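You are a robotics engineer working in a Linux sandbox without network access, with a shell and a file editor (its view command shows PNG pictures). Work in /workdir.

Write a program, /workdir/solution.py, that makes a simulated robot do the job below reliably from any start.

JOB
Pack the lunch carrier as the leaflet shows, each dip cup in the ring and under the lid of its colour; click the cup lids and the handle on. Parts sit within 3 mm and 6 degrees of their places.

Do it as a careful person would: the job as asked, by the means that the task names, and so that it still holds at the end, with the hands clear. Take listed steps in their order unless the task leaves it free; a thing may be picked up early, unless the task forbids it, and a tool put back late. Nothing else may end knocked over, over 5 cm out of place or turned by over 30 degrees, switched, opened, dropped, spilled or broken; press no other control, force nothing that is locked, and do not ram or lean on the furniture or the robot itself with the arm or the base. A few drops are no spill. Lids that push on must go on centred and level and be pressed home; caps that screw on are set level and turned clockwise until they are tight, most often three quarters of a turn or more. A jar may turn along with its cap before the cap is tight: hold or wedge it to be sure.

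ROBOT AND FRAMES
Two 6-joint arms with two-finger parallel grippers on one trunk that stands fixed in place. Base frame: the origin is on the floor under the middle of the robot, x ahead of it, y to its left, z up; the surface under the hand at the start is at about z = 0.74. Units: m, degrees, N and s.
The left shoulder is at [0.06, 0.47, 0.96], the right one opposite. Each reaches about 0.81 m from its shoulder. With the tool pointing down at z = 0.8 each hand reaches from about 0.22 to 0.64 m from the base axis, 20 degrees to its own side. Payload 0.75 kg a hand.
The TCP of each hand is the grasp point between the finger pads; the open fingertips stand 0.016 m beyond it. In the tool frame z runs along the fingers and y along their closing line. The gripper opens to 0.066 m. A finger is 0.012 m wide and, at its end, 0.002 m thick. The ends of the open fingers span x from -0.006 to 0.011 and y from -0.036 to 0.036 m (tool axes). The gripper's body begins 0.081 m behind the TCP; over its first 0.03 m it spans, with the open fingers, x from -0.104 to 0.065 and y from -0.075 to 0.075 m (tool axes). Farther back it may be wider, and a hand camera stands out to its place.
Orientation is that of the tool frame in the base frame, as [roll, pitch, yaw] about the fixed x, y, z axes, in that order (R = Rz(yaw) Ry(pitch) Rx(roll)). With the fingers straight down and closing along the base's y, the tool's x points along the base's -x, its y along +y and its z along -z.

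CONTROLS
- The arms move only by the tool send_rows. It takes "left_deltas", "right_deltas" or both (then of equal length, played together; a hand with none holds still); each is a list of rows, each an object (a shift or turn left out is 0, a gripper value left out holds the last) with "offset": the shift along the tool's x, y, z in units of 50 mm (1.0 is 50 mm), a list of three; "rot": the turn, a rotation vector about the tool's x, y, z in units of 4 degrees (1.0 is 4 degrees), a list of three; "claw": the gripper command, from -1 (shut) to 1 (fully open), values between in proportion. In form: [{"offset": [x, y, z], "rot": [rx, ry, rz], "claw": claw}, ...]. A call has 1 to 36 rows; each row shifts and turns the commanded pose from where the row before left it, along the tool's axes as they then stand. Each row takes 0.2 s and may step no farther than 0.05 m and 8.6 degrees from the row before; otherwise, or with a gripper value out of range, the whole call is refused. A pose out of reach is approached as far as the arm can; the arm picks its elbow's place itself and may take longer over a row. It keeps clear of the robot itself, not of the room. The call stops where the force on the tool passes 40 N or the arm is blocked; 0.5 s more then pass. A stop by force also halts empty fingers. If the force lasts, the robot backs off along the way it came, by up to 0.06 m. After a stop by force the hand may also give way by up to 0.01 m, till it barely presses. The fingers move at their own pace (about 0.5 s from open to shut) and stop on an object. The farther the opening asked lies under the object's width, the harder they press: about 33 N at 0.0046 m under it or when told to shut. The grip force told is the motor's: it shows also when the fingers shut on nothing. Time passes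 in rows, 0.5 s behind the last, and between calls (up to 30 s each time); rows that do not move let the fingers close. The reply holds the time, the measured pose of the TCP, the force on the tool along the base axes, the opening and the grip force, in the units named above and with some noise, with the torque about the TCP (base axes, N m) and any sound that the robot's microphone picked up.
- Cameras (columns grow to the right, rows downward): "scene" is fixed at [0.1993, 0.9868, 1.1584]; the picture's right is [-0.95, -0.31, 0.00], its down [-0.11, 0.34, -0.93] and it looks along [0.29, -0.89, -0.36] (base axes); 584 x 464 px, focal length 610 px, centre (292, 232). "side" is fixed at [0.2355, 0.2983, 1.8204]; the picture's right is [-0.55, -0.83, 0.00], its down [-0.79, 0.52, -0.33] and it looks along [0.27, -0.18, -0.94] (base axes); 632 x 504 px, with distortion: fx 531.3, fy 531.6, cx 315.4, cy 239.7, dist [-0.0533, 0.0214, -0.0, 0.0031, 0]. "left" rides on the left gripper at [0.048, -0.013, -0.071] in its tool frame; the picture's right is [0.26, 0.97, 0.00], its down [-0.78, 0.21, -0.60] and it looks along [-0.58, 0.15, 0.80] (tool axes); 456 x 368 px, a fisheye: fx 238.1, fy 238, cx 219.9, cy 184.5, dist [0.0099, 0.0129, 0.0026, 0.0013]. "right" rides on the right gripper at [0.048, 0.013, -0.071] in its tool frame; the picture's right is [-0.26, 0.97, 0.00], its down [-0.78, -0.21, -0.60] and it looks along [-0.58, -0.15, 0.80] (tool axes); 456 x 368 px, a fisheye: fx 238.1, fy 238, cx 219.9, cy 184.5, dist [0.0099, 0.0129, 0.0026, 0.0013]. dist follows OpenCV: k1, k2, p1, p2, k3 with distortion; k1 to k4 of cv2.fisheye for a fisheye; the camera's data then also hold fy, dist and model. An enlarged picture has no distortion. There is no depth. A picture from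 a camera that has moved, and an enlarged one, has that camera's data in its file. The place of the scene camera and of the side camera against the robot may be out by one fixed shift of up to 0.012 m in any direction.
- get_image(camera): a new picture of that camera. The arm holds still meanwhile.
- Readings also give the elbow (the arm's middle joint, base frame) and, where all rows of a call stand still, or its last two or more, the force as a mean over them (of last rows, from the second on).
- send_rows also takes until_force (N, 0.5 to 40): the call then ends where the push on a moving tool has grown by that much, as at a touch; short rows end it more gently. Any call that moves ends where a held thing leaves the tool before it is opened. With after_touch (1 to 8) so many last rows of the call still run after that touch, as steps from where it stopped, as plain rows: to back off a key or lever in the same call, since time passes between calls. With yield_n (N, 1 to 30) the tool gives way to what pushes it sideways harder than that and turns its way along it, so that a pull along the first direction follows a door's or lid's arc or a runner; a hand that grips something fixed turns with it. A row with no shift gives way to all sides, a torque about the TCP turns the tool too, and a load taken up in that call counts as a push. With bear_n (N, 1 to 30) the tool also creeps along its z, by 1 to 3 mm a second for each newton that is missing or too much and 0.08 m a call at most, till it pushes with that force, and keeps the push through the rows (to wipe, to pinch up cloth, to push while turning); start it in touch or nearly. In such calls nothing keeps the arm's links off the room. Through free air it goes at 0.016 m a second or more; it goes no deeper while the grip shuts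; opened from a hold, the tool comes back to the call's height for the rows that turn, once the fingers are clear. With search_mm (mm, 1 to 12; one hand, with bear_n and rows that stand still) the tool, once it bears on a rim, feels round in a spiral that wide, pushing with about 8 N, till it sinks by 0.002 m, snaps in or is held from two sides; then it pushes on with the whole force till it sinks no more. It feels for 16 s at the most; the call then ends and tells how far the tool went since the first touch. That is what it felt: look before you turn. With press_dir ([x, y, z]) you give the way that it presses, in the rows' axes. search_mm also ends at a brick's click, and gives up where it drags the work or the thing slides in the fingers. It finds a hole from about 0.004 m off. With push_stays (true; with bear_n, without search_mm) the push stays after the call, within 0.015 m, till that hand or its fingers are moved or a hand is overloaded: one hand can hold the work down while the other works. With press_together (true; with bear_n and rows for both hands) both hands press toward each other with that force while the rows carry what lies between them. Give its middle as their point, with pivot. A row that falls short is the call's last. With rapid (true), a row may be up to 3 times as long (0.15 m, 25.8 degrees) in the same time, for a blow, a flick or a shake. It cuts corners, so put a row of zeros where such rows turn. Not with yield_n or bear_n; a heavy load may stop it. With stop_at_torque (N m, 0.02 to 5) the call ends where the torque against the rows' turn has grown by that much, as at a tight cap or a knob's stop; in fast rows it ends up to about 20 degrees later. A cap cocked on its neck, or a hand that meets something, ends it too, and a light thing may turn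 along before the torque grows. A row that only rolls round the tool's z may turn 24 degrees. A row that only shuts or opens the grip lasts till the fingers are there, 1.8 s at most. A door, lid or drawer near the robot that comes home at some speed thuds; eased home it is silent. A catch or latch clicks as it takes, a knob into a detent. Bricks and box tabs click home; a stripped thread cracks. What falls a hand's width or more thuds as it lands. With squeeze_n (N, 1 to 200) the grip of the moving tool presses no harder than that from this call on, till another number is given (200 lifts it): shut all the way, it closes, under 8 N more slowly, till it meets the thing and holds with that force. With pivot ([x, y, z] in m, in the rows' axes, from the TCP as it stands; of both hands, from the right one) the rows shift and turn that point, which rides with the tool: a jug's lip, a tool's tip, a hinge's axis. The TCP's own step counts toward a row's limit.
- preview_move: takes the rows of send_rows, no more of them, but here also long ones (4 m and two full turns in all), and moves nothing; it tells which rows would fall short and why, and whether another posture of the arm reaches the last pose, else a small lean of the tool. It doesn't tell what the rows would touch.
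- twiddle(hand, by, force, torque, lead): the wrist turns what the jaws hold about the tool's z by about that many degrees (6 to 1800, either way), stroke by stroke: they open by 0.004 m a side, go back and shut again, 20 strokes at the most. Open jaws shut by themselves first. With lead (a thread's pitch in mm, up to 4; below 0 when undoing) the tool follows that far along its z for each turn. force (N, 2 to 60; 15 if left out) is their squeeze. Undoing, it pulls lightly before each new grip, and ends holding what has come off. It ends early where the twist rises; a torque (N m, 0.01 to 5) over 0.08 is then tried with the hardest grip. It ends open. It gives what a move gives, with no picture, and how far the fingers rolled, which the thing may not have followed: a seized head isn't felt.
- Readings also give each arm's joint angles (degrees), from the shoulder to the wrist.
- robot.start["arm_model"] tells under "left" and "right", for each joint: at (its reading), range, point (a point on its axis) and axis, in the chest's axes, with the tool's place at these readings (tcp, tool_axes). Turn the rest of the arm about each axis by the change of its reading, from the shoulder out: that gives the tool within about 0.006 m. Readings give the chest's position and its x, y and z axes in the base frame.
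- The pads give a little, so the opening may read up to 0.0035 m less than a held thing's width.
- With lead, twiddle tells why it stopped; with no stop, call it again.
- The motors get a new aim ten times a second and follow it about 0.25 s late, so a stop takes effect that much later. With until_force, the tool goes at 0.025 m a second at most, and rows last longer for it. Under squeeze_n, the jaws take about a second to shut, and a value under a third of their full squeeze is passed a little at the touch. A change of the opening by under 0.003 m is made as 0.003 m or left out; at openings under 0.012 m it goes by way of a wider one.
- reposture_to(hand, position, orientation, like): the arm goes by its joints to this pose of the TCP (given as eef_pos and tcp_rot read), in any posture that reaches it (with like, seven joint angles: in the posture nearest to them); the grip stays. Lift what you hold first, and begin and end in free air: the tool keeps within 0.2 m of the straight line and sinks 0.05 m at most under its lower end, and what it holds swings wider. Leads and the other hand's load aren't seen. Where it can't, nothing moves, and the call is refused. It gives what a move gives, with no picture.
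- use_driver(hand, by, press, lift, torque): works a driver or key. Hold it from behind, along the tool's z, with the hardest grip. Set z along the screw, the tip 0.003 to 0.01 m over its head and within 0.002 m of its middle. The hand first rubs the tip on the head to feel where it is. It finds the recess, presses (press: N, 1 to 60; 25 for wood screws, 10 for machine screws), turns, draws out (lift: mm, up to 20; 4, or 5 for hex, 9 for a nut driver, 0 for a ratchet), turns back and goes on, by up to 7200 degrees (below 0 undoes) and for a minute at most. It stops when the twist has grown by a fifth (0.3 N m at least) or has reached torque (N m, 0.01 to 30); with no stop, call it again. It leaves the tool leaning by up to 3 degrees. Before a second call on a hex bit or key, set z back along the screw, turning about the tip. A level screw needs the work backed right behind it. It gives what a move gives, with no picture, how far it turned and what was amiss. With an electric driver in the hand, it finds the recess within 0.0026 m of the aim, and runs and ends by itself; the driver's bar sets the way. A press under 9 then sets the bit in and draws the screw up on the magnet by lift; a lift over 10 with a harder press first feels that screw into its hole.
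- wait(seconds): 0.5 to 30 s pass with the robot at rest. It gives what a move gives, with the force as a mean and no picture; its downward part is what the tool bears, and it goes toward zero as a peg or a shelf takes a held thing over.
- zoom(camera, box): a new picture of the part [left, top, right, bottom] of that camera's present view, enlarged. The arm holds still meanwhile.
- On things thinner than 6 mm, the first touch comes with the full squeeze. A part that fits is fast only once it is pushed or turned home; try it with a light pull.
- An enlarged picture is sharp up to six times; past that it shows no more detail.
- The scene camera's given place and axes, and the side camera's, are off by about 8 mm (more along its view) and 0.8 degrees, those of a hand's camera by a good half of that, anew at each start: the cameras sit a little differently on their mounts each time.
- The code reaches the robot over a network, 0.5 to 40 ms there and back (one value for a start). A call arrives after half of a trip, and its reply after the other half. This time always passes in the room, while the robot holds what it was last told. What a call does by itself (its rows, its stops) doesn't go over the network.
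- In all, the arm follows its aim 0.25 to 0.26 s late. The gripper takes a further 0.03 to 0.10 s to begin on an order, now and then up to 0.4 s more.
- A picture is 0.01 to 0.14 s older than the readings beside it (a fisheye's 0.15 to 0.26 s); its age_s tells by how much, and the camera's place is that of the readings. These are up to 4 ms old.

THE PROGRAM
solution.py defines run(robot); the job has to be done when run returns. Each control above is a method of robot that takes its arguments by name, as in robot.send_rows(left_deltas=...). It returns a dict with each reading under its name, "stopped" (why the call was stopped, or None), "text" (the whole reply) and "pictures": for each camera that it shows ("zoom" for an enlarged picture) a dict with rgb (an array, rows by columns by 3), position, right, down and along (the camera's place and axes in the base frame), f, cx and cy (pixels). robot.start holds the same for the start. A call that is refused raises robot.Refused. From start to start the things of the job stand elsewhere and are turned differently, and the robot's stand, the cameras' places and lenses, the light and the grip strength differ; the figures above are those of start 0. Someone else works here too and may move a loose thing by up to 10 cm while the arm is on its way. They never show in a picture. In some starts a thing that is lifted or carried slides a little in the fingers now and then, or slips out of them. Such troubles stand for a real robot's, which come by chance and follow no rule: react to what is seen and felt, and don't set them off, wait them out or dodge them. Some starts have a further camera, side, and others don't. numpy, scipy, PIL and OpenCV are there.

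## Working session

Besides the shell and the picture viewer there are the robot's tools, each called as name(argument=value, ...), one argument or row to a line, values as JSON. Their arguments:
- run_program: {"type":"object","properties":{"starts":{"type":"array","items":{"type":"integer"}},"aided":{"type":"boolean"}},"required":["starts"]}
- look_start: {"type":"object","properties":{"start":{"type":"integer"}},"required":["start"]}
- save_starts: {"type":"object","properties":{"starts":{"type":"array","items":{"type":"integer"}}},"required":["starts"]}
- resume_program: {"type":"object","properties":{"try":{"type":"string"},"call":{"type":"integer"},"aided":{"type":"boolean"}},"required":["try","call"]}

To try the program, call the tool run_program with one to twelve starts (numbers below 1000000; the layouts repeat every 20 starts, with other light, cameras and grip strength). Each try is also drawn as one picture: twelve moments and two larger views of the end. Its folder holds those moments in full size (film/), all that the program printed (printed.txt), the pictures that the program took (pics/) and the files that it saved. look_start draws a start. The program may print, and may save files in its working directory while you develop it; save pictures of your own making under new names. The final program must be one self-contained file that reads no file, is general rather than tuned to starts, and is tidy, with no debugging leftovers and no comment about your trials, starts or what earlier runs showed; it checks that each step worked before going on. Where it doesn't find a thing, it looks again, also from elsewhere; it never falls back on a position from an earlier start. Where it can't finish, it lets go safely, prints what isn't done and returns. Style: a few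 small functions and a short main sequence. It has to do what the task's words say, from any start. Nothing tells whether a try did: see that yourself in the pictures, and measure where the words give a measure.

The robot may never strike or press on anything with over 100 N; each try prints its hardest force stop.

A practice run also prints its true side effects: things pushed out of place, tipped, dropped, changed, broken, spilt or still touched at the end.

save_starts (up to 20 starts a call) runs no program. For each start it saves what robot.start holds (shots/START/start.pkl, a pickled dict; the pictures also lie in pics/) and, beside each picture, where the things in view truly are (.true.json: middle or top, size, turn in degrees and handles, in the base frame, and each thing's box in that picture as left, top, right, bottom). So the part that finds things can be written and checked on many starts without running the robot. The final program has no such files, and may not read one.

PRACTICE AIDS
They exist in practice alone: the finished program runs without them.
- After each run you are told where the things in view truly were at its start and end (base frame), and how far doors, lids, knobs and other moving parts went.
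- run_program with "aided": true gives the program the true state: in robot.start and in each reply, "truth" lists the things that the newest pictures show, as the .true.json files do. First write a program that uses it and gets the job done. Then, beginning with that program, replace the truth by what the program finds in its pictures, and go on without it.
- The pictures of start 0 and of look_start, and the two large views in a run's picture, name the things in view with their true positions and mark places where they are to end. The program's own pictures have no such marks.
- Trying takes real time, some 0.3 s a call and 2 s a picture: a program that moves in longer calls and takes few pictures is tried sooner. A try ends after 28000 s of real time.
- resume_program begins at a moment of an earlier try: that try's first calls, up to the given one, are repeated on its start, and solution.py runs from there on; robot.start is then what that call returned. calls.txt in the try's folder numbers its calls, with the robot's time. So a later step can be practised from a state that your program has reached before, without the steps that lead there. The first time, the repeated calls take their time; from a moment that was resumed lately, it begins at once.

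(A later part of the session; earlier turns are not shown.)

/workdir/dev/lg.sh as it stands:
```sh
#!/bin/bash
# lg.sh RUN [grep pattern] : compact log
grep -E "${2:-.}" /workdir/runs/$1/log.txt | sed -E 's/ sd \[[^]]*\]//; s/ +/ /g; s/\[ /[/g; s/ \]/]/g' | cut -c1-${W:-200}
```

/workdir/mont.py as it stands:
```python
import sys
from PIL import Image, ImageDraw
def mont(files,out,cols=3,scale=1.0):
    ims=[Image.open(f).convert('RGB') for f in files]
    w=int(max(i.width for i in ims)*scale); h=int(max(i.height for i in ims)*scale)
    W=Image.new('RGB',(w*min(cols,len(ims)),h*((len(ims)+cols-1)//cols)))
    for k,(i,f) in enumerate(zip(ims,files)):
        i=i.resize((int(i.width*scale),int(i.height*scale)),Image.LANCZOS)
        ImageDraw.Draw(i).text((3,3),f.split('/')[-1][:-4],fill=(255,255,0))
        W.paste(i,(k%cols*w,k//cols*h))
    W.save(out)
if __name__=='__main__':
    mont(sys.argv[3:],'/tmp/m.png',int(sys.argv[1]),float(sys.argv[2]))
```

run_program(
  starts=[50,51,52,53,54,55,56,57,58,59,60,61],
  aided=true,
)

```text
start 50: the program ran to its end; ended at 902 s after 591 calls; force stops 0; side effects: none; picture: runs/045_start50/film.png
truly, at the start (base frame, m): carrier frame middle [0.482, 0.206, 0.824], turned 161.0 degrees; blue rice tin middle [0.4, 0.53, 0.769], turned -90.0 degrees; red adobo tin middle [0.56, 0.53, 0.769], turned -90.0 degrees; yellow dip tin middle [0.4, -0.045, 0.769], turned -90.0 degrees; red dip cup middle [0.606, 0.362, 0.757], turned 10.0 degrees; yellow dip cup middle [0.34, 0.399, 0.757], turned -44.0 degrees; green dip cup middle [0.518, 0.4, 0.757], turned 8.0 degrees; carrier lid middle [0.56, -0.04, 0.759], turned -90.0 degrees; red cup lid middle [0.447, 0.385, 0.749], turned -90.0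 degrees; yellow cup lid middle [0.545, -0.188, 0.749], turned -90.0 degrees; green cup lid middle [0.605, -0.214, 0.749], turned -142.0 degrees; carrier handle middle [0.425, -0.19, 0.775], turned 0.0 degrees; carrier lid tray middle [0.48, -0.09, 0.748], turned -90.0 degrees; rice and adobo tray middle [0.48, 0.48, 0.746], turned -90.0 degrees; lunch carrier leaflet middle [0.768, 0.176, 0.873], turned -88.0 degrees
truly, at the end (base frame, m): carrier frame middle [0.349, 0.166, 0.824], turned -180.0 degrees; blue rice tin middle [0.349, 0.166, 0.772], turned -179.0 degrees; red adobo tin middle [0.35, 0.166, 0.817], turned -180.0 degrees; yellow dip tin middle [0.349, 0.165, 0.862], turned 0.0 degrees; red dip cup middle [0.32, 0.147, 0.858], turned -115.0 degrees; yellow dip cup middle [0.35, 0.198, 0.858], turned 28.0 degrees; green dip cup middle [0.379, 0.147, 0.858], turned -29.0 degrees; carrier lid middle [0.349, 0.166, 0.897], turned -106.0 degrees; red cup lid middle [0.32, 0.147, 0.871], turned -134.0 degrees; yellow cup lid middle [0.35, 0.198, 0.871], turned 87.0 degrees; green cup lid middle [0.379, 0.147, 0.871], turned 140.0 degrees; carrier handle middle [0.349, 0.166, 0.922], turned 0.0 degrees; rice and adobo tray middle [0.484, 0.48, 0.746], turned -90.0 degrees
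Trouble: the yellow tin has moved.

start 51: the program ran to its end; ended at 875 s after 563 calls; force stops 0; side effects: none; picture: runs/045_start51/film.png
truly, at the start (base frame, m): carrier frame middle [0.433, 0.233, 0.824], turned -3.0 degrees; blue rice tin middle [0.35, 0.53, 0.769], turned -90.0 degrees; red adobo tin middle [0.51, 0.53, 0.769], turned -90.0 degrees; yellow dip tin middle [0.35, -0.045, 0.769], turned -90.0 degrees; red dip cup middle [0.514, 0.378, 0.757], turned 176.0 degrees; yellow dip cup middle [0.31, 0.398, 0.757], turned 135.0 degrees; green dip cup middle [0.465, 0.385, 0.757], turned -90.0 degrees; carrier lid middle [0.51, -0.04, 0.759], turned -90.0 degrees; red cup lid middle [0.401, 0.359, 0.749], turned 71.0 degrees; yellow cup lid middle [0.445, -0.279, 0.745], turned 2.0 degrees; green cup lid middle [0.563, -0.142, 0.749], turned 5.0 degrees; carrier handle middle [0.375, -0.19, 0.775], turned 0.0 degrees; carrier lid tray middle [0.43, -0.09, 0.748], turned -90.0 degrees; rice and adobo tray middle [0.43, 0.48, 0.746], turned -90.0 degrees; lunch carrier leaflet middle [0.724, 0.18, 0.873], turned -87.0 degrees
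truly, at the end (base frame, m): carrier frame middle [0.306, 0.181, 0.824], turned 1.0 degrees; blue rice tin middle [0.306, 0.181, 0.772], turned -179.0 degrees; red adobo tin middle [0.306, 0.18, 0.817], turned -179.0 degrees; yellow dip tin middle [0.306, 0.179, 0.862], turned -179.0 degrees; red dip cup middle [0.336, 0.196, 0.858], turned -164.0 degrees; yellow dip cup middle [0.308, 0.145, 0.858], turned 103.0 degrees; green dip cup middle [0.277, 0.195, 0.858], turned 53.0 degrees; carrier lid middle [0.307, 0.18, 0.897], turned -90.0 degrees; red cup lid middle [0.336, 0.196, 0.871], turned 24.0 degrees; yellow cup lid middle [0.308, 0.145, 0.871], turned -57.0 degrees; green cup lid middle [0.277, 0.195, 0.871], turned 8.0 degrees; carrier handle middle [0.306, 0.181, 0.922], turned 1.0 degrees; rice and adobo tray middle [0.432, 0.479, 0.746], turned -90.0 degrees; carrier lid tray middle [0.429, -0.086, 0.748], turned -90.0 degrees
Trouble: the frame has moved.

start 52: the program ran to its end; ended at 744 s after 427 calls; force stops 0; side effects: none; picture: runs/045_start52/film.png
truly, at the start (base frame, m): carrier frame middle [0.576, 0.057, 0.824], turned -19.0 degrees; blue rice tin middle [0.45, 0.38, 0.769], turned -90.0 degrees; red adobo tin middle [0.61, 0.38, 0.769], turned -90.0 degrees; yellow dip tin middle [0.45, -0.195, 0.769], turned -90.0 degrees; red dip cup middle [0.649, 0.258, 0.757], turned 17.0 degrees; yellow dip cup middle [0.408, 0.212, 0.757], turned 56.0 degrees; green dip cup middle [0.565, 0.235, 0.757], turned -90.0 degrees; carrier lid middle [0.592, -0.217, 0.759], turned 0.0 degrees; red cup lid middle [0.509, 0.201, 0.749], turned -86.0 degrees; yellow cup lid middle [0.595, -0.338, 0.749], turned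 -90.0 degrees; green cup lid middle [0.655, -0.315, 0.749], turned -90.0 degrees; carrier handle middle [0.475, -0.34, 0.775], turned 0.0 degrees; carrier lid tray middle [0.53, -0.24, 0.748], turned -90.0 degrees
truly, at the end (base frame, m): carrier frame middle [0.391, 0.051, 0.824], turned 5.0 degrees; blue rice tin middle [0.453, 0.377, 0.769], turned -90.0 degrees; red adobo tin middle [0.633, 0.372, 0.769], turned -91.0 degrees; yellow dip tin middle [0.45, -0.195, 0.769], turned -90.0 degrees; red dip cup middle [0.651, 0.254, 0.757], turned 17.0 degrees; yellow dip cup middle [0.41, 0.21, 0.757], turned 55.0 degrees; green dip cup middle [0.567, 0.232, 0.757], turned -90.0 degrees; carrier lid middle [0.592, -0.217, 0.759], turned 0.0 degrees; red cup lid middle [0.511, 0.198, 0.749], turned -86.0 degrees; yellow cup lid middle [0.561, 0.46, 0.749], turned -75.0 degrees; green cup lid middle [0.553, 0.398, 0.749], turned 128.0 degrees; carrier handle middle [0.475, -0.34, 0.775], turned 0.0 degrees; rice and adobo tray middle [0.533, 0.327, 0.746], turned -90.0 degrees; carrier lid tray middle [0.53, -0.24, 0.748], turned -90.0 degrees
Trouble: the blue tin was not found.
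Trouble: the green cap is not where it was.
Trouble: the fingers missed the green cap.
Trouble: the fingers missed the yellow cap.
Trouble: the yellow cap has moved.
Trouble: the yellow cap has moved.
Trouble: the yellow cap has moved.
Trouble: the yellow cap has moved.
NOT DONE 2 ['blue tin']

start 53: the program ran to its end; ended at 1038 s after 658 calls; force stops 0; side effects: none; picture: runs/045_start53/film.png
truly, at the start (base frame, m): carrier frame middle [0.437, 0.11, 0.824], turned 0.0 degrees; blue rice tin middle [0.4, 0.48, 0.769], turned -90.0 degrees; red adobo tin middle [0.56, 0.48, 0.769], turned -90.0 degrees; yellow dip tin middle [0.4, -0.095, 0.769], turned -90.0 degrees; red dip cup middle [0.615, 0.295, 0.757], turned -10.0 degrees; yellow dip cup middle [0.359, 0.303, 0.757], turned -171.0 degrees; green dip cup middle [0.435, 0.25, 0.754], turned -4.0 degrees; carrier lid middle [0.56, -0.09, 0.759], turned -90.0 degrees; red cup lid middle [0.441, 0.353, 0.749], turned 17.0 degrees; yellow cup lid middle [0.545, -0.238, 0.749], turned -90.0 degrees; green cup lid middle [0.622, -0.224, 0.749], turned 51.0 degrees; carrier handle middle [0.362, -0.224, 0.755], turned 180.0 degrees; carrier lid tray middle [0.48, -0.14, 0.748], turned -90.0 degrees; rice and adobo tray middle [0.48, 0.43, 0.746], turned -90.0 degrees; lunch carrier leaflet middle [0.767, 0.16, 0.873], turned -91.0 degrees
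truly, at the end (base frame, m): carrier frame middle [0.339, 0.094, 0.824], turned -4.0 degrees; blue rice tin middle [0.339, 0.094, 0.772], turned 176.0 degrees; red adobo tin middle [0.339, 0.094, 0.817], turned 176.0 degrees; yellow dip tin middle [0.34, 0.095, 0.862], turned -4.0 degrees; red dip cup middle [0.309, 0.079, 0.858], turned -120.0 degrees; yellow dip cup middle [0.343, 0.128, 0.858], turned 119.0 degrees; green dip cup middle [0.369, 0.075, 0.858], turned 39.0 degrees; carrier lid middle [0.34, 0.094, 0.897], turned -58.0 degrees; red cup lid middle [0.309, 0.079, 0.871], turned 149.0 degrees; yellow cup lid middle [0.343, 0.128, 0.871], turned -79.0 degrees; green cup lid middle [0.369, 0.075, 0.871], turned 123.0 degrees; carrier handle middle [0.339, 0.094, 0.922], turned 176.0 degrees; rice and adobo tray middle [0.478, 0.431, 0.746], turned -90.0 degrees; carrier lid tray middle [0.48, -0.14, 0.748], turned -90.0 degrees
Trouble: the yellow cup does not slip into place.
Trouble: the right arm stopped: stopped in row 6 (right hand): the held thing left the tool; the commanded pose is now the measured one.

start 54: the program ran to its end; ended at 895 s after 563 calls; force stops 0; side effects: none; picture: runs/045_start54/film.png
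truly, at the start (base frame, m): carrier frame middle [0.512, 0.129, 0.824], turned 17.0 degrees; blue rice tin middle [0.361, 0.509, 0.769], turned 69.0 degrees; red adobo tin middle [0.561, 0.469, 0.769], turned -179.0 degrees; yellow dip tin middle [0.4, -0.095, 0.769], turned -90.0 degrees; red dip cup middle [0.593, 0.365, 0.757], turned 12.0 degrees; yellow dip cup middle [0.332, 0.329, 0.757], turned -64.0 degrees; green dip cup middle [0.493, 0.34, 0.757], turned -90.0 degrees; carrier lid middle [0.56, -0.09, 0.759], turned -90.0 degrees; red cup lid middle [0.412, 0.365, 0.749], turned -82.0 degrees; yellow cup lid middle [0.563, -0.261, 0.749], turned 111.0 degrees; green cup lid middle [0.618, -0.231, 0.749], turned -168.0 degrees; carrier handle middle [0.403, -0.219, 0.753], turned -170.0 degrees; carrier lid tray middle [0.48, -0.14, 0.748], turned -90.0 degrees; rice and adobo tray middle [0.458, 0.436, 0.746], turned -90.0 degrees
truly, at the end (base frame, m): carrier frame middle [0.34, 0.114, 0.824], turned 2.0 degrees; blue rice tin middle [0.34, 0.113, 0.772], turned 2.0 degrees; red adobo tin middle [0.34, 0.114, 0.817], turned -178.0 degrees; yellow dip tin middle [0.341, 0.113, 0.862], turned 2.0 degrees; red dip cup middle [0.312, 0.095, 0.858], turned -135.0 degrees; yellow dip cup middle [0.34, 0.146, 0.858], turned 46.0 degrees; green dip cup middle [0.371, 0.096, 0.858], turned -113.0 degrees; carrier lid middle [0.34, 0.112, 0.897], turned -73.0 degrees; red cup lid middle [0.312, 0.095, 0.871], turned 46.0 degrees; yellow cup lid middle [0.34, 0.146, 0.871], turned -173.0 degrees; green cup lid middle [0.371, 0.096, 0.871], turned 165.0 degrees; carrier handle middle [0.34, 0.114, 0.922], turned -178.0 degrees; rice and adobo tray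 middle [0.458, 0.436, 0.746], turned -90.0 degrees; carrier lid tray middle [0.48, -0.14, 0.748], turned -90.0 degrees

start 55: the program ran to its end; ended at 1118 s after 717 calls; force stops 6, the hardest at 47 N; side effects: none; picture: runs/045_start55/film.png
truly, at the start (base frame, m): carrier frame middle [0.409, 0.072, 0.824], turned 16.0 degrees; blue rice tin middle [0.35, 0.43, 0.769], turned -90.0 degrees; red adobo tin middle [0.51, 0.43, 0.769], turned -90.0 degrees; yellow dip tin middle [0.35, -0.145, 0.769], turned -90.0 degrees; red dip cup middle [0.548, 0.3, 0.757], turned -29.0 degrees; yellow dip cup middle [0.33, 0.285, 0.757], turned -90.0 degrees; green dip cup middle [0.465, 0.285, 0.757], turned -90.0 degrees; carrier lid middle [0.51, -0.14, 0.759], turned -90.0 degrees; red cup lid middle [0.397, 0.285, 0.749], turned -90.0 degrees; yellow cup lid middle [0.5, -0.365, 0.745], turned -63.0 degrees; green cup lid middle [0.553, -0.28, 0.749], turned -102.0 degrees; carrier handle middle [0.379, -0.298, 0.755], turned 110.0 degrees; carrier lid tray middle [0.43, -0.19, 0.748], turned -90.0 degrees; rice and adobo tray middle [0.43, 0.38, 0.746], turned -90.0 degrees; lunch carrier leaflet middle [0.721, 0.098, 0.873], turned -91.0 degrees
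truly, at the end (base frame, m): carrier frame middle [0.303, 0.078, 0.824], turned 1.0 degrees; blue rice tin middle [0.303, 0.077, 0.772], turned -179.0 degrees; red adobo tin middle [0.303, 0.077, 0.817], turned -179.0 degrees; yellow dip tin middle [0.302, 0.077, 0.862], turned 1.0 degrees; red dip cup middle [0.273, 0.059, 0.858], turned 168.0 degrees; yellow dip cup middle [0.302, 0.112, 0.858], turned 15.0 degrees; green dip cup middle [0.332, 0.06, 0.858], turned -119.0 degrees; carrier lid middle [0.301, 0.078, 0.897], turned -59.0 degrees; red cup lid middle [0.273, 0.059, 0.871], turned -119.0 degrees; yellow cup lid middle [0.302, 0.112, 0.871], turned -45.0 degrees; green cup lid middle [0.332, 0.06, 0.871], turned 59.0 degrees; carrier handle middle [0.303, 0.078, 0.922], turned -179.0 degrees; rice and adobo tray middle [0.43, 0.38, 0.746], turned -90.0 degrees; carrier lid tray middle [0.43, -0.19, 0.748], turned -90.0 degrees
Trouble: the left arm stopped: stopped in row 6 (left hand): the force on the tool passed its limit at 40 N (the readings are from after the stop); the commanded pose is now the measured one.
Trouble: the left arm stopped: stopped in row 6 (left hand): the force on the tool passed its limit at 40 N (the readings are from after the stop); the commanded pose is now the measured one.
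Trouble: the left arm stopped: stopped in row 8 (left hand): the force on the tool passed its limit at 40 N (the readings are from after the stop); the commanded pose is now the measured one.
Trouble: the left arm stopped: stopped in row 3 (left hand): the force on the tool passed its limit at 41 N (the readings are from after the stop); the commanded pose is now the measured one.
Trouble: the left arm stopped: stopped in row 7 (left hand): the force on the tool passed its limit at 47 N (the readings are from after the stop); the commanded pose is now the measured one.
Trouble: the left arm stopped: stopped in row 3 (left hand): the force on the tool passed its limit at 40 N (the readings are from after the stop); the commanded pose is now the measured one.
Trouble: the frame is not where it was.

start 56: the program ran to its end; ended at 977 s after 619 calls; force stops 0; side effects: none; picture: runs/045_start56/film.png
truly, at the start (base frame, m): carrier frame middle [0.455, 0.089, 0.824], turned 102.0 degrees; blue rice tin middle [0.45, 0.43, 0.769], turned -90.0 degrees; red adobo tin middle [0.61, 0.43, 0.769], turned -90.0 degrees; yellow dip tin middle [0.45, -0.145, 0.769], turned -90.0 degrees; red dip cup middle [0.654, 0.274, 0.757], turned -110.0 degrees; yellow dip cup middle [0.43, 0.285, 0.757], turned -90.0 degrees; green dip cup middle [0.565, 0.285, 0.757], turned -90.0 degrees; carrier lid middle [0.61, -0.14, 0.759], turned -90.0 degrees; red cup lid middle [0.497, 0.285, 0.749], turned -90.0 degrees; yellow cup lid middle [0.546, -0.372, 0.745], turned 178.0 degrees; green cup lid middle [0.641, -0.296, 0.749], turned 156.0 degrees; carrier handle middle [0.475, -0.29, 0.775], turned 0.0 degrees; carrier lid tray middle [0.53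, -0.19, 0.748], turned -90.0 degrees; rice and adobo tray middle [0.53, 0.38, 0.746], turned -90.0 degrees
truly, at the end (base frame, m): carrier frame middle [0.397, 0.065, 0.824], turned -178.0 degrees; blue rice tin middle [0.397, 0.065, 0.772], turned -177.0 degrees; red adobo tin middle [0.398, 0.065, 0.817], turned -177.0 degrees; yellow dip tin middle [0.398, 0.065, 0.862], turned 2.0 degrees; red dip cup middle [0.369, 0.047, 0.858], turned 110.0 degrees; yellow dip cup middle [0.397, 0.099, 0.858], turned 1.0 degrees; green dip cup middle [0.429, 0.049, 0.858], turned -104.0 degrees; carrier lid middle [0.397, 0.064, 0.897], turned -50.0 degrees; red cup lid middle [0.369, 0.047, 0.871], turned -118.0 degrees; yellow cup lid middle [0.397, 0.099, 0.871], turned -103.0 degrees; green cup lid middle [0.429, 0.049, 0.871], turned -162.0 degrees; carrier handle middle [0.397, 0.065, 0.922], turned 2.0 degrees; rice and adobo tray middle [0.535, 0.379, 0.746], turned -90.0 degrees; carrier lid tray middle [0.53, -0.19, 0.748], turned -90.0 degrees
Trouble: the right arm stopped: stopped in row 6 (right hand): the held thing left the tool; the commanded pose is now the measured one.
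Trouble: the lid does not slip into place.

start 57: the program ran to its end; ended at 895 s after 554 calls; force stops 0; side effects: none; picture: runs/045_start57/film.png
truly, at the start (base frame, m): carrier frame middle [0.502, 0.078, 0.824], turned 87.0 degrees; blue rice tin middle [0.35, 0.43, 0.769], turned -90.0 degrees; red adobo tin middle [0.51, 0.43, 0.769], turned -90.0 degrees; yellow dip tin middle [0.35, -0.145, 0.769], turned -90.0 degrees; red dip cup middle [0.562, 0.259, 0.757], turned 136.0 degrees; yellow dip cup middle [0.33, 0.285, 0.757], turned -90.0 degrees; green dip cup middle [0.457, 0.269, 0.757], turned -87.0 degrees; carrier lid middle [0.51, -0.14, 0.759], turned -90.0 degrees; red cup lid middle [0.396, 0.255, 0.749], turned -41.0 degrees; yellow cup lid middle [0.502, -0.263, 0.749], turned -22.0 degrees; green cup lid middle [0.576, -0.27, 0.749], turned 108.0 degrees; carrier handle middle [0.375, -0.29, 0.775], turned 0.0 degrees; carrier lid tray middle [0.43, -0.19, 0.748], turned -90.0 degrees; rice and adobo tray middle [0.43, 0.38, 0.746], turned -90.0 degrees; lunch carrier leaflet middle [0.72, 0.094, 0.873], turned -90.0 degrees
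truly, at the end (base frame, m): carrier frame middle [0.304, 0.077, 0.824], turned -176.0 degrees; blue rice tin middle [0.304, 0.076, 0.772], turned -176.0 degrees; red adobo tin middle [0.304, 0.076, 0.817], turned -176.0 degrees; yellow dip tin middle [0.303, 0.077, 0.862], turned 4.0 degrees; red dip cup middle [0.275, 0.057, 0.858], turned 24.0 degrees; yellow dip cup middle [0.301, 0.111, 0.858], turned 13.0 degrees; green dip cup middle [0.334, 0.061, 0.858], turned -107.0 degrees; carrier lid middle [0.302, 0.077, 0.897], turned -56.0 degrees; red cup lid middle [0.275, 0.057, 0.871], turned -77.0 degrees; yellow cup lid middle [0.301, 0.111, 0.871], turned 77.0 degrees; green cup lid middle [0.334, 0.061, 0.871], turned -76.0 degrees; carrier handle middle [0.304, 0.077, 0.922], turned 4.0 degrees; rice and adobo tray middle [0.435, 0.378, 0.746], turned -89.0 degrees; carrier lid tray middle [0.43, -0.19, 0.748], turned -90.0 degrees

start 58: the program ran to its end; ended at 913 s after 563 calls; force stops 0; side effects: none; picture: runs/045_start58/film.png
truly, at the start (base frame, m): carrier frame middle [0.371, 0.036, 0.824], turned 81.0 degrees; blue rice tin middle [0.35, 0.38, 0.769], turned -90.0 degrees; red adobo tin middle [0.51, 0.38, 0.769], turned -90.0 degrees; yellow dip tin middle [0.35, -0.195, 0.769], turned -90.0 degrees; red dip cup middle [0.569, 0.221, 0.757], turned 5.0 degrees; yellow dip cup middle [0.33, 0.235, 0.757], turned -90.0 degrees; green dip cup middle [0.465, 0.235, 0.757], turned -90.0 degrees; carrier lid middle [0.5, -0.184, 0.759], turned 80.0 degrees; red cup lid middle [0.397, 0.235, 0.749], turned -90.0 degrees; yellow cup lid middle [0.526, -0.423, 0.745], turned 98.0 degrees; green cup lid middle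 [0.555, -0.315, 0.749], turned -90.0 degrees; carrier handle middle [0.325, -0.359, 0.773], turned -136.0 degrees; carrier lid tray middle [0.43, -0.24, 0.748], turned -90.0 degrees; rice and adobo tray middle [0.43, 0.33, 0.746], turned -90.0 degrees
truly, at the end (base frame, m): carrier frame middle [0.308, 0.032, 0.824], turned -178.0 degrees; blue rice tin middle [0.308, 0.032, 0.772], turned -178.0 degrees; red adobo tin middle [0.308, 0.032, 0.817], turned -178.0 degrees; yellow dip tin middle [0.307, 0.032, 0.862], turned 2.0 degrees; red dip cup middle [0.279, 0.014, 0.858], turned -138.0 degrees; yellow dip cup middle [0.306, 0.065, 0.858], turned 42.0 degrees; green dip cup middle [0.338, 0.016, 0.858], turned -93.0 degrees; carrier lid middle [0.306, 0.032, 0.898], turned 112.0 degrees; red cup lid middle [0.279, 0.014, 0.871], turned -104.0 degrees; yellow cup lid middle [0.306, 0.065, 0.871], turned -83.0 degrees; green cup lid middle [0.338, 0.016, 0.871], turned 179.0 degrees; carrier handle middle [0.308, 0.032, 0.922], turned 2.0 degrees; rice and adobo tray middle [0.43, 0.33, 0.746], turned -90.0 degrees; carrier lid tray middle [0.431, -0.24, 0.748], turned -90.0 degrees

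start 59: the program ran to its end; ended at 902 s after 571 calls; force stops 0; side effects: none; picture: runs/045_start59/film.png
truly, at the start (base frame, m): carrier frame middle [0.463, 0.194, 0.824], turned 142.0 degrees; blue rice tin middle [0.35, 0.53, 0.769], turned -90.0 degrees; red adobo tin middle [0.51, 0.53, 0.769], turned -90.0 degrees; yellow dip tin middle [0.35, -0.045, 0.769], turned -90.0 degrees; red dip cup middle [0.558, 0.39, 0.757], turned -58.0 degrees; yellow dip cup middle [0.291, 0.399, 0.757], turned 162.0 degrees; green dip cup middle [0.465, 0.385, 0.757], turned -90.0 degrees; carrier lid middle [0.51, -0.04, 0.759], turned -90.0 degrees; red cup lid middle [0.383, 0.354, 0.749], turned 1.0 degrees; yellow cup lid middle [0.518, -0.142, 0.749], turned 18.0 degrees; green cup lid middle [0.563, -0.213, 0.749], turned -64.0 degrees; carrier handle middle [0.351, -0.165, 0.753], turned 175.0 degrees; carrier lid tray middle [0.43, -0.09, 0.748], turned -90.0 degrees; rice and adobo tray middle [0.43, 0.48, 0.746], turned -90.0 degrees
truly, at the end (base frame, m): carrier frame middle [0.303, 0.173, 0.824], turned -177.0 degrees; blue rice tin middle [0.304, 0.172, 0.772], turned -177.0 degrees; red adobo tin middle [0.304, 0.172, 0.817], turned -178.0 degrees; yellow dip tin middle [0.304, 0.172, 0.862], turned -177.0 degrees; red dip cup middle [0.333, 0.19, 0.858], turned -41.0 degrees; yellow dip cup middle [0.306, 0.137, 0.858], turned 54.0 degrees; green dip cup middle [0.274, 0.186, 0.858], turned 47.0 degrees; carrier lid middle [0.304, 0.173, 0.897], turned -99.0 degrees; red cup lid middle [0.333, 0.19, 0.871], turned -41.0 degrees; yellow cup lid middle [0.306, 0.137, 0.871], turned -161.0 degrees; green cup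 lid middle [0.274, 0.186, 0.871], turned -131.0 degrees; carrier handle middle [0.303, 0.173, 0.922], turned -177.0 degrees; rice and adobo tray middle [0.43, 0.48, 0.746], turned -90.0 degrees; carrier lid tray middle [0.43, -0.09, 0.748], turned -90.0 degrees
Trouble: the green cap has moved.

start 60: the program ran to its end; ended at 979 s after 621 calls; force stops 0; side effects: none; picture: runs/045_start60/film.png
truly, at the start (base frame, m): carrier frame middle [0.491, 0.145, 0.824], turned -114.0 degrees; blue rice tin middle [0.45, 0.48, 0.769], turned -90.0 degrees; red adobo tin middle [0.61, 0.48, 0.769], turned -90.0 degrees; yellow dip tin middle [0.433, -0.064, 0.769], turned 90.0 degrees; red dip cup middle [0.631, 0.297, 0.757], turned 140.0 degrees; yellow dip cup middle [0.386, 0.337, 0.757], turned 89.0 degrees; green dip cup middle [0.558, 0.357, 0.757], turned 140.0 degrees; carrier lid middle [0.595, -0.09, 0.759], turned 1.0 degrees; red cup lid middle [0.453, 0.353, 0.749], turned 71.0 degrees; yellow cup lid middle [0.6, -0.322, 0.745], turned 6.0 degrees; green cup lid middle [0.673, -0.237, 0.749], turned -16.0 degrees; carrier handle middle [0.475, -0.24, 0.775], turned 0.0 degrees; carrier lid tray middle [0.53, -0.14, 0.748], turned -90.0 degrees; rice and adobo tray middle [0.53, 0.43, 0.746], turned -90.0 degrees
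truly, at the end (base frame, m): carrier frame middle [0.41, 0.114, 0.824], turned 2.0 degrees; blue rice tin middle [0.41, 0.114, 0.772], turned -178.0 degrees; red adobo tin middle [0.41, 0.114, 0.817], turned -177.0 degrees; yellow dip tin middle [0.41, 0.114, 0.862], turned -178.0 degrees; red dip cup middle [0.44, 0.131, 0.858], turned -121.0 degrees; yellow dip cup middle [0.412, 0.079, 0.858], turned -12.0 degrees; green dip cup middle [0.381, 0.129, 0.858], turned -50.0 degrees; carrier lid middle [0.409, 0.114, 0.897], turned 98.0 degrees; red cup lid middle [0.44, 0.131, 0.871], turned 27.0 degrees; yellow cup lid middle [0.412, 0.079, 0.871], turned 10.0 degrees; green cup lid middle [0.381, 0.129, 0.871], turned -132.0 degrees; carrier handle middle [0.41, 0.114, 0.922], turned 2.0 degrees; rice and adobo tray middle [0.53, 0.43, 0.746], turned -90.0 degrees
Trouble: the lid does not slip into place.

start 61: the program ran to its end; ended at 956 s after 589 calls; force stops 0; side effects: none; picture: runs/045_start61/film.png
truly, at the start (base frame, m): carrier frame middle [0.486, 0.112, 0.824], turned -5.0 degrees; blue rice tin middle [0.35, 0.43, 0.769], turned -90.0 degrees; red adobo tin middle [0.51, 0.43, 0.769], turned -90.0 degrees; yellow dip tin middle [0.333, -0.108, 0.769], turned -84.0 degrees; red dip cup middle [0.572, 0.309, 0.757], turned 117.0 degrees; yellow dip cup middle [0.322, 0.306, 0.757], turned -108.0 degrees; green dip cup middle [0.465, 0.285, 0.757], turned -90.0 degrees; carrier lid middle [0.508, -0.125, 0.759], turned 83.0 degrees; red cup lid middle [0.397, 0.285, 0.749], turned -90.0 degrees; yellow cup lid middle [0.426, -0.373, 0.745], turned -71.0 degrees; green cup lid middle [0.543, -0.248, 0.749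], turned -170.0 degrees; carrier handle middle [0.339, -0.294, 0.755], turned 118.0 degrees; carrier lid tray middle [0.43, -0.19, 0.748], turned -90.0 degrees; rice and adobo tray middle [0.43, 0.38, 0.746], turned -90.0 degrees; lunch carrier leaflet middle [0.722, 0.11, 0.873], turned -92.0 degrees
truly, at the end (base frame, m): carrier frame middle [0.295, 0.074, 0.824], turned 2.0 degrees; blue rice tin middle [0.295, 0.073, 0.772], turned -177.0 degrees; red adobo tin middle [0.295, 0.073, 0.817], turned -177.0 degrees; yellow dip tin middle [0.295, 0.073, 0.862], turned 2.0 degrees; red dip cup middle [0.266, 0.054, 0.858], turned -23.0 degrees; yellow dip cup middle [0.294, 0.106, 0.858], turned 7.0 degrees; green dip cup middle [0.325, 0.057, 0.858], turned -98.0 degrees; carrier lid middle [0.295, 0.074, 0.897], turned 102.0 degrees; red cup lid middle [0.266, 0.054, 0.871], turned -118.0 degrees; yellow cup lid middle [0.294, 0.106, 0.871], turned -129.0 degrees; green cup lid middle [0.325, 0.057, 0.871], turned 88.0 degrees; carrier handle middle [0.295, 0.074, 0.922], turned -178.0 degrees; rice and adobo tray middle [0.43, 0.38, 0.746], turned -90.0 degrees; carrier lid tray middle [0.43, -0.19, 0.748], turned -90.0 degrees
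Trouble: the green cap has moved.
```

```bash
cd /workdir/dev; W=260 ./lg.sh 045_start52 "PRINT|STEP|plan.* start|fit#.*( tin|tray)" | sed -E 's/ moved \[[^]]*\]//; s/ foot.*//; s/ axis.*goal/ goal/; s/^\[([0-9]+) [0-9]+s\]/\1/' | cut -c1-150 | head -50
```

```text
0 STEP 0 survey [] cpu 1
9 fit#1 examine<scan left tray q 0.74 [509.4 325.7 725.2] yaw 0.2 lean [2.2 -3.2] | true [530. 330. 746.] yaw -90.0 tilt 0
14 fit#3 examine<scan blue tin q 0.76 [447.9 383.9 743.9] yaw 89.9 lean [0.1 -0.4] | true [450. 380. 769.] yaw -90.0 tilt 0
15 fit#4 examine<scan blue tin q 0.46 [608. 384.2 742.7] yaw 76.1 lean [-0.1 0.] | true [450. 380. 769.] yaw -90.0 tilt 0
16 fit#5 examine<scan red tin q 0.54 [608.5 384.4 742.] yaw 76.1 lean [-0.1 0.1] | true [610. 380. 769.] yaw -90.0 tilt 0
17 fit#6 examine<scan red tin q 0.69 [448.2 383.9 743.5] yaw 89.9 lean [0.1 -0.3] | true [610. 380. 769.] yaw -90.0 tilt 0
25 fit#12 examine<scan blue tin q 0.72 [449.1 381.2 745.] yaw 90.0 lean [0.5 0.] | true [450. 380. 769.] yaw -90.0 tilt 0
26 fit#13 examine<scan blue tin q 0.63 [608.8 381.8 743.4] yaw 90.2 lean [0.2 -0.3] | true [450. 380. 769.] yaw -90.0 tilt 0
27 fit#14 examine<scan red tin q 0.70 [449.4 381.5 745.] yaw 90.0 lean [0.4 0.2] | true [610. 380. 769.] yaw -90.0 tilt 0
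31 fit#16 examine<scan blue tin q 0.70 [611.8 383.3 745.6] yaw 90.2 lean [0.1 -0.5] | true [450. 380. 769.] yaw -90.0 tilt 0
34 fit#17 examine<scan blue tin q 0.69 [454.9 -182.5 743.] yaw 90.0 lean [-0.7 0.2] | true [450. 380. 769.] yaw -90.0 tilt 0
41 fit#18 examine<scan blue tin q 0.70 [455. -186. 744.6] yaw 90.2 lean [-0.4 -0.1] | true [450. 380. 769.] yaw -90.0 tilt 0
47 fit#19 examine<scan right tray q 0.78 [542.2 -233.7 747.6] yaw 0.1 lean [-0.1 2.8] | true [530. -240. 748.] yaw -90.0 tilt 0
55 fit#24 examine<scan yellow tin q 0.75 [447.2 -189.2 743.2] yaw 90.1 lean [-0.1 -0.3] | true [450. -195. 769.] yaw -90.0 tilt 0
60 STEP 1 place_frame ['frame'] cpu 37
60 plan yellow cap 0.3s right start [594.2 -333. 744.] yaw -30.0 lean [0. -0.] goal [350. 0.9 740.] yaw 150.0 lean [0. 0.] clear 14 47
80 plan yellow cap 0.3s left start [350.3 4.5 738.4] yaw -150.0 lean [-0. -0.] goal [570. 430.9 744.] yaw -105.0 lean [0. 0.] clear 47 13
102 plan green cap 0.4s right start [654.3 -310.1 744.] yaw 15.0 lean [-0. 0.] goal [350. 0.9 740.] yaw 60.0 lean [0. 0.] clear 11 27
124 plan green cap 0.4s left start [346.2 1. 739.9] yaw -150.0 lean [0. 0.] goal [570. 430.9 744.] yaw -105.0 lean [0. 0.] clear 47 13
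146 plan frame 0.2s left start [579.8 59.8 740.] yaw 160.6 lean [0. -0.] goal [400. 60.9 740.] yaw 180.0 lean [0. 0.] clear 103 62
167 STEP 2 lower_on ['blue tin'] cpu 89
172 fit#48 examine<scan blue tin q 0.47 [629.4 381.8 743.5] yaw 75.7 lean [-0.2 0.4] | true [450. 380. 769.] yaw -90.0 tilt 0
175 fit#49 examine<scan blue tin q 0.63 [629.7 380.8 744.6] yaw 89.8 lean [-0.1 0.1] | true [450. 380. 769.] yaw -90.0 tilt 0
178 fit#50 examine<scan blue tin q 0.69 [631.7 379.8 745.7] yaw 90.0 lean [0.3 -0.5] | true [450. 380. 769.] yaw -90.0 tilt 0
200 PRINT Trouble: the blue tin was not found. [' t=time.process_time(); w=_p(bench,name,goals,*a); Dbg.cur=name', ' starts = turned(name, bench.locat
215 plan green cap 3.0s left start [581.5 428.9 755.9] yaw 123.8 lean [46.8 33.1] goal [560. 420.9 744.] yaw -90.0 lean [0. 0.] clear 6 10
220 PRINT Trouble: the green cap is not where it was. [' stand_up(bench, name)', ' pick_up(bench, *way[:-1])', " raise Failed(f'the {name} is not wher
238 plan green cap 2.8s left start [579.4 429.7 763.8] yaw 129.0 lean [44.7 35.8] goal [560. 420.9 744.] yaw -90.0 lean [0. 0.] clear 6 10
249 PRINT Trouble: the fingers missed the green cap. [' stand_up(bench, name)', ' pick_up(bench, *way[:-1])', " raise Failed(f'the fingers missed the 
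266 plan green cap 2.6s left start [591. 429.1 761.9] yaw 127.0 lean [45.6 34.7] goal [560. 420.9 744.] yaw -90.0 lean [0. 0.] clear 9 10
306 plan yellow cap 0.4s left start [547.6 462.8 753.9] yaw -93.9 lean [1. 1.5] goal [552.5 335.2 763.7] yaw -120.0 lean [-49.6 28.6] clear 6 10
318 PRINT Trouble: the fingers missed the yellow cap. [' stand_up(bench, name)', ' pick_up(bench, *way[:-1])', " raise Failed(f'the fingers missed the
338 plan yellow cap 0.5s left start [561.6 461.4 753.1] yaw -90.8 lean [0.4 0.1] goal [552.5 335.2 763.7] yaw -120.0 lean [-49.6 28.6] clear 6 10
346 PRINT Trouble: the yellow cap has moved. [' stand_up(bench, name)', ' pick_up(bench, *way[:-1])', " raise Failed(f'the {name} has moved')"]
360 plan yellow cap 0.5s left start [562. 461.6 753.1] yaw -51.6 lean [-0.7 1.4] goal [552.5 335.2 763.7] yaw -120.0 lean [-49.6 28.6] clear -1 10
368 PRINT Trouble: the yellow cap has moved. [' stand_up(bench, name)', ' pick_up(bench, *way[:-1])', " raise Failed(f'the {name} has moved')"]
387 plan yellow cap 0.4s left start [563.1 461.8 751.6] yaw -90.8 lean [-0.2 0.1] goal [552.5 335.2 763.7] yaw -120.0 lean [-49.6 28.6] clear 4 10
395 PRINT Trouble: the yellow cap has moved. [' stand_up(bench, name)', ' pick_up(bench, *way[:-1])', " raise Failed(f'the {name} has moved')"]
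413 plan yellow cap 0.5s left start [561.7 461.6 753.2] yaw -89.2 lean [0.3 0.4] goal [552.5 335.2 763.7] yaw -120.0 lean [-49.6 28.6] clear 6 10
421 PRINT Trouble: the yellow cap has moved. [' stand_up(bench, name)', ' pick_up(bench, *way[:-1])', " raise Failed(f'the {name} has moved')"]
421 PRINT NOT DONE 2 ['blue tin'] 
```

View /workdir/runs/045_start52/film.png

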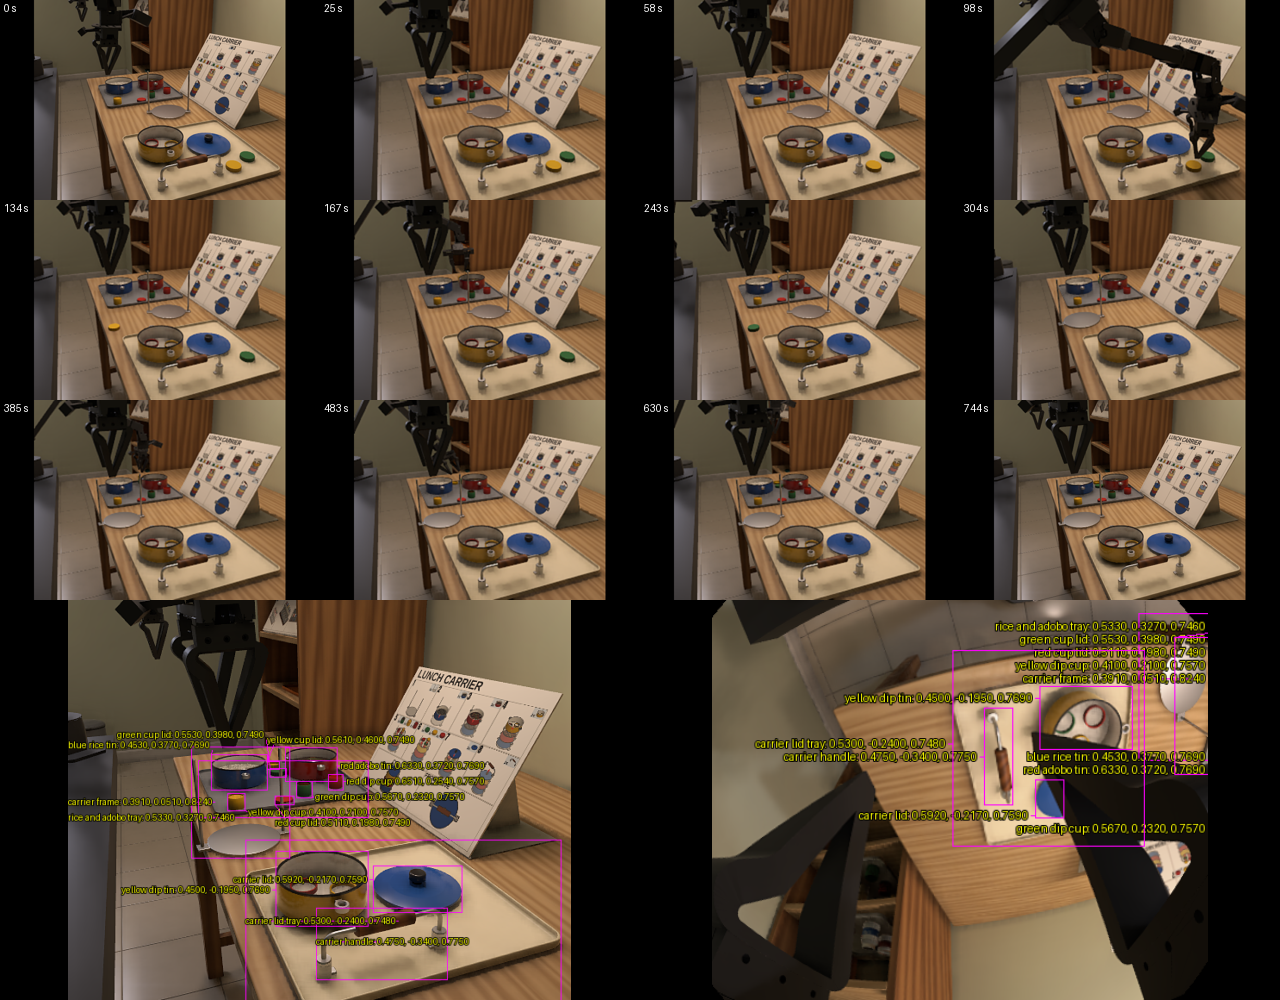

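```bash
cd /workdir/runs/045_start52; python /workdir/mont.py 4 0.75 f0003.jpg f0005.jpg f0006.jpg f0012.jpg f0013.jpg f0014.jpg f0016.jpg f0017.jpg
```

```text
(no output)
```

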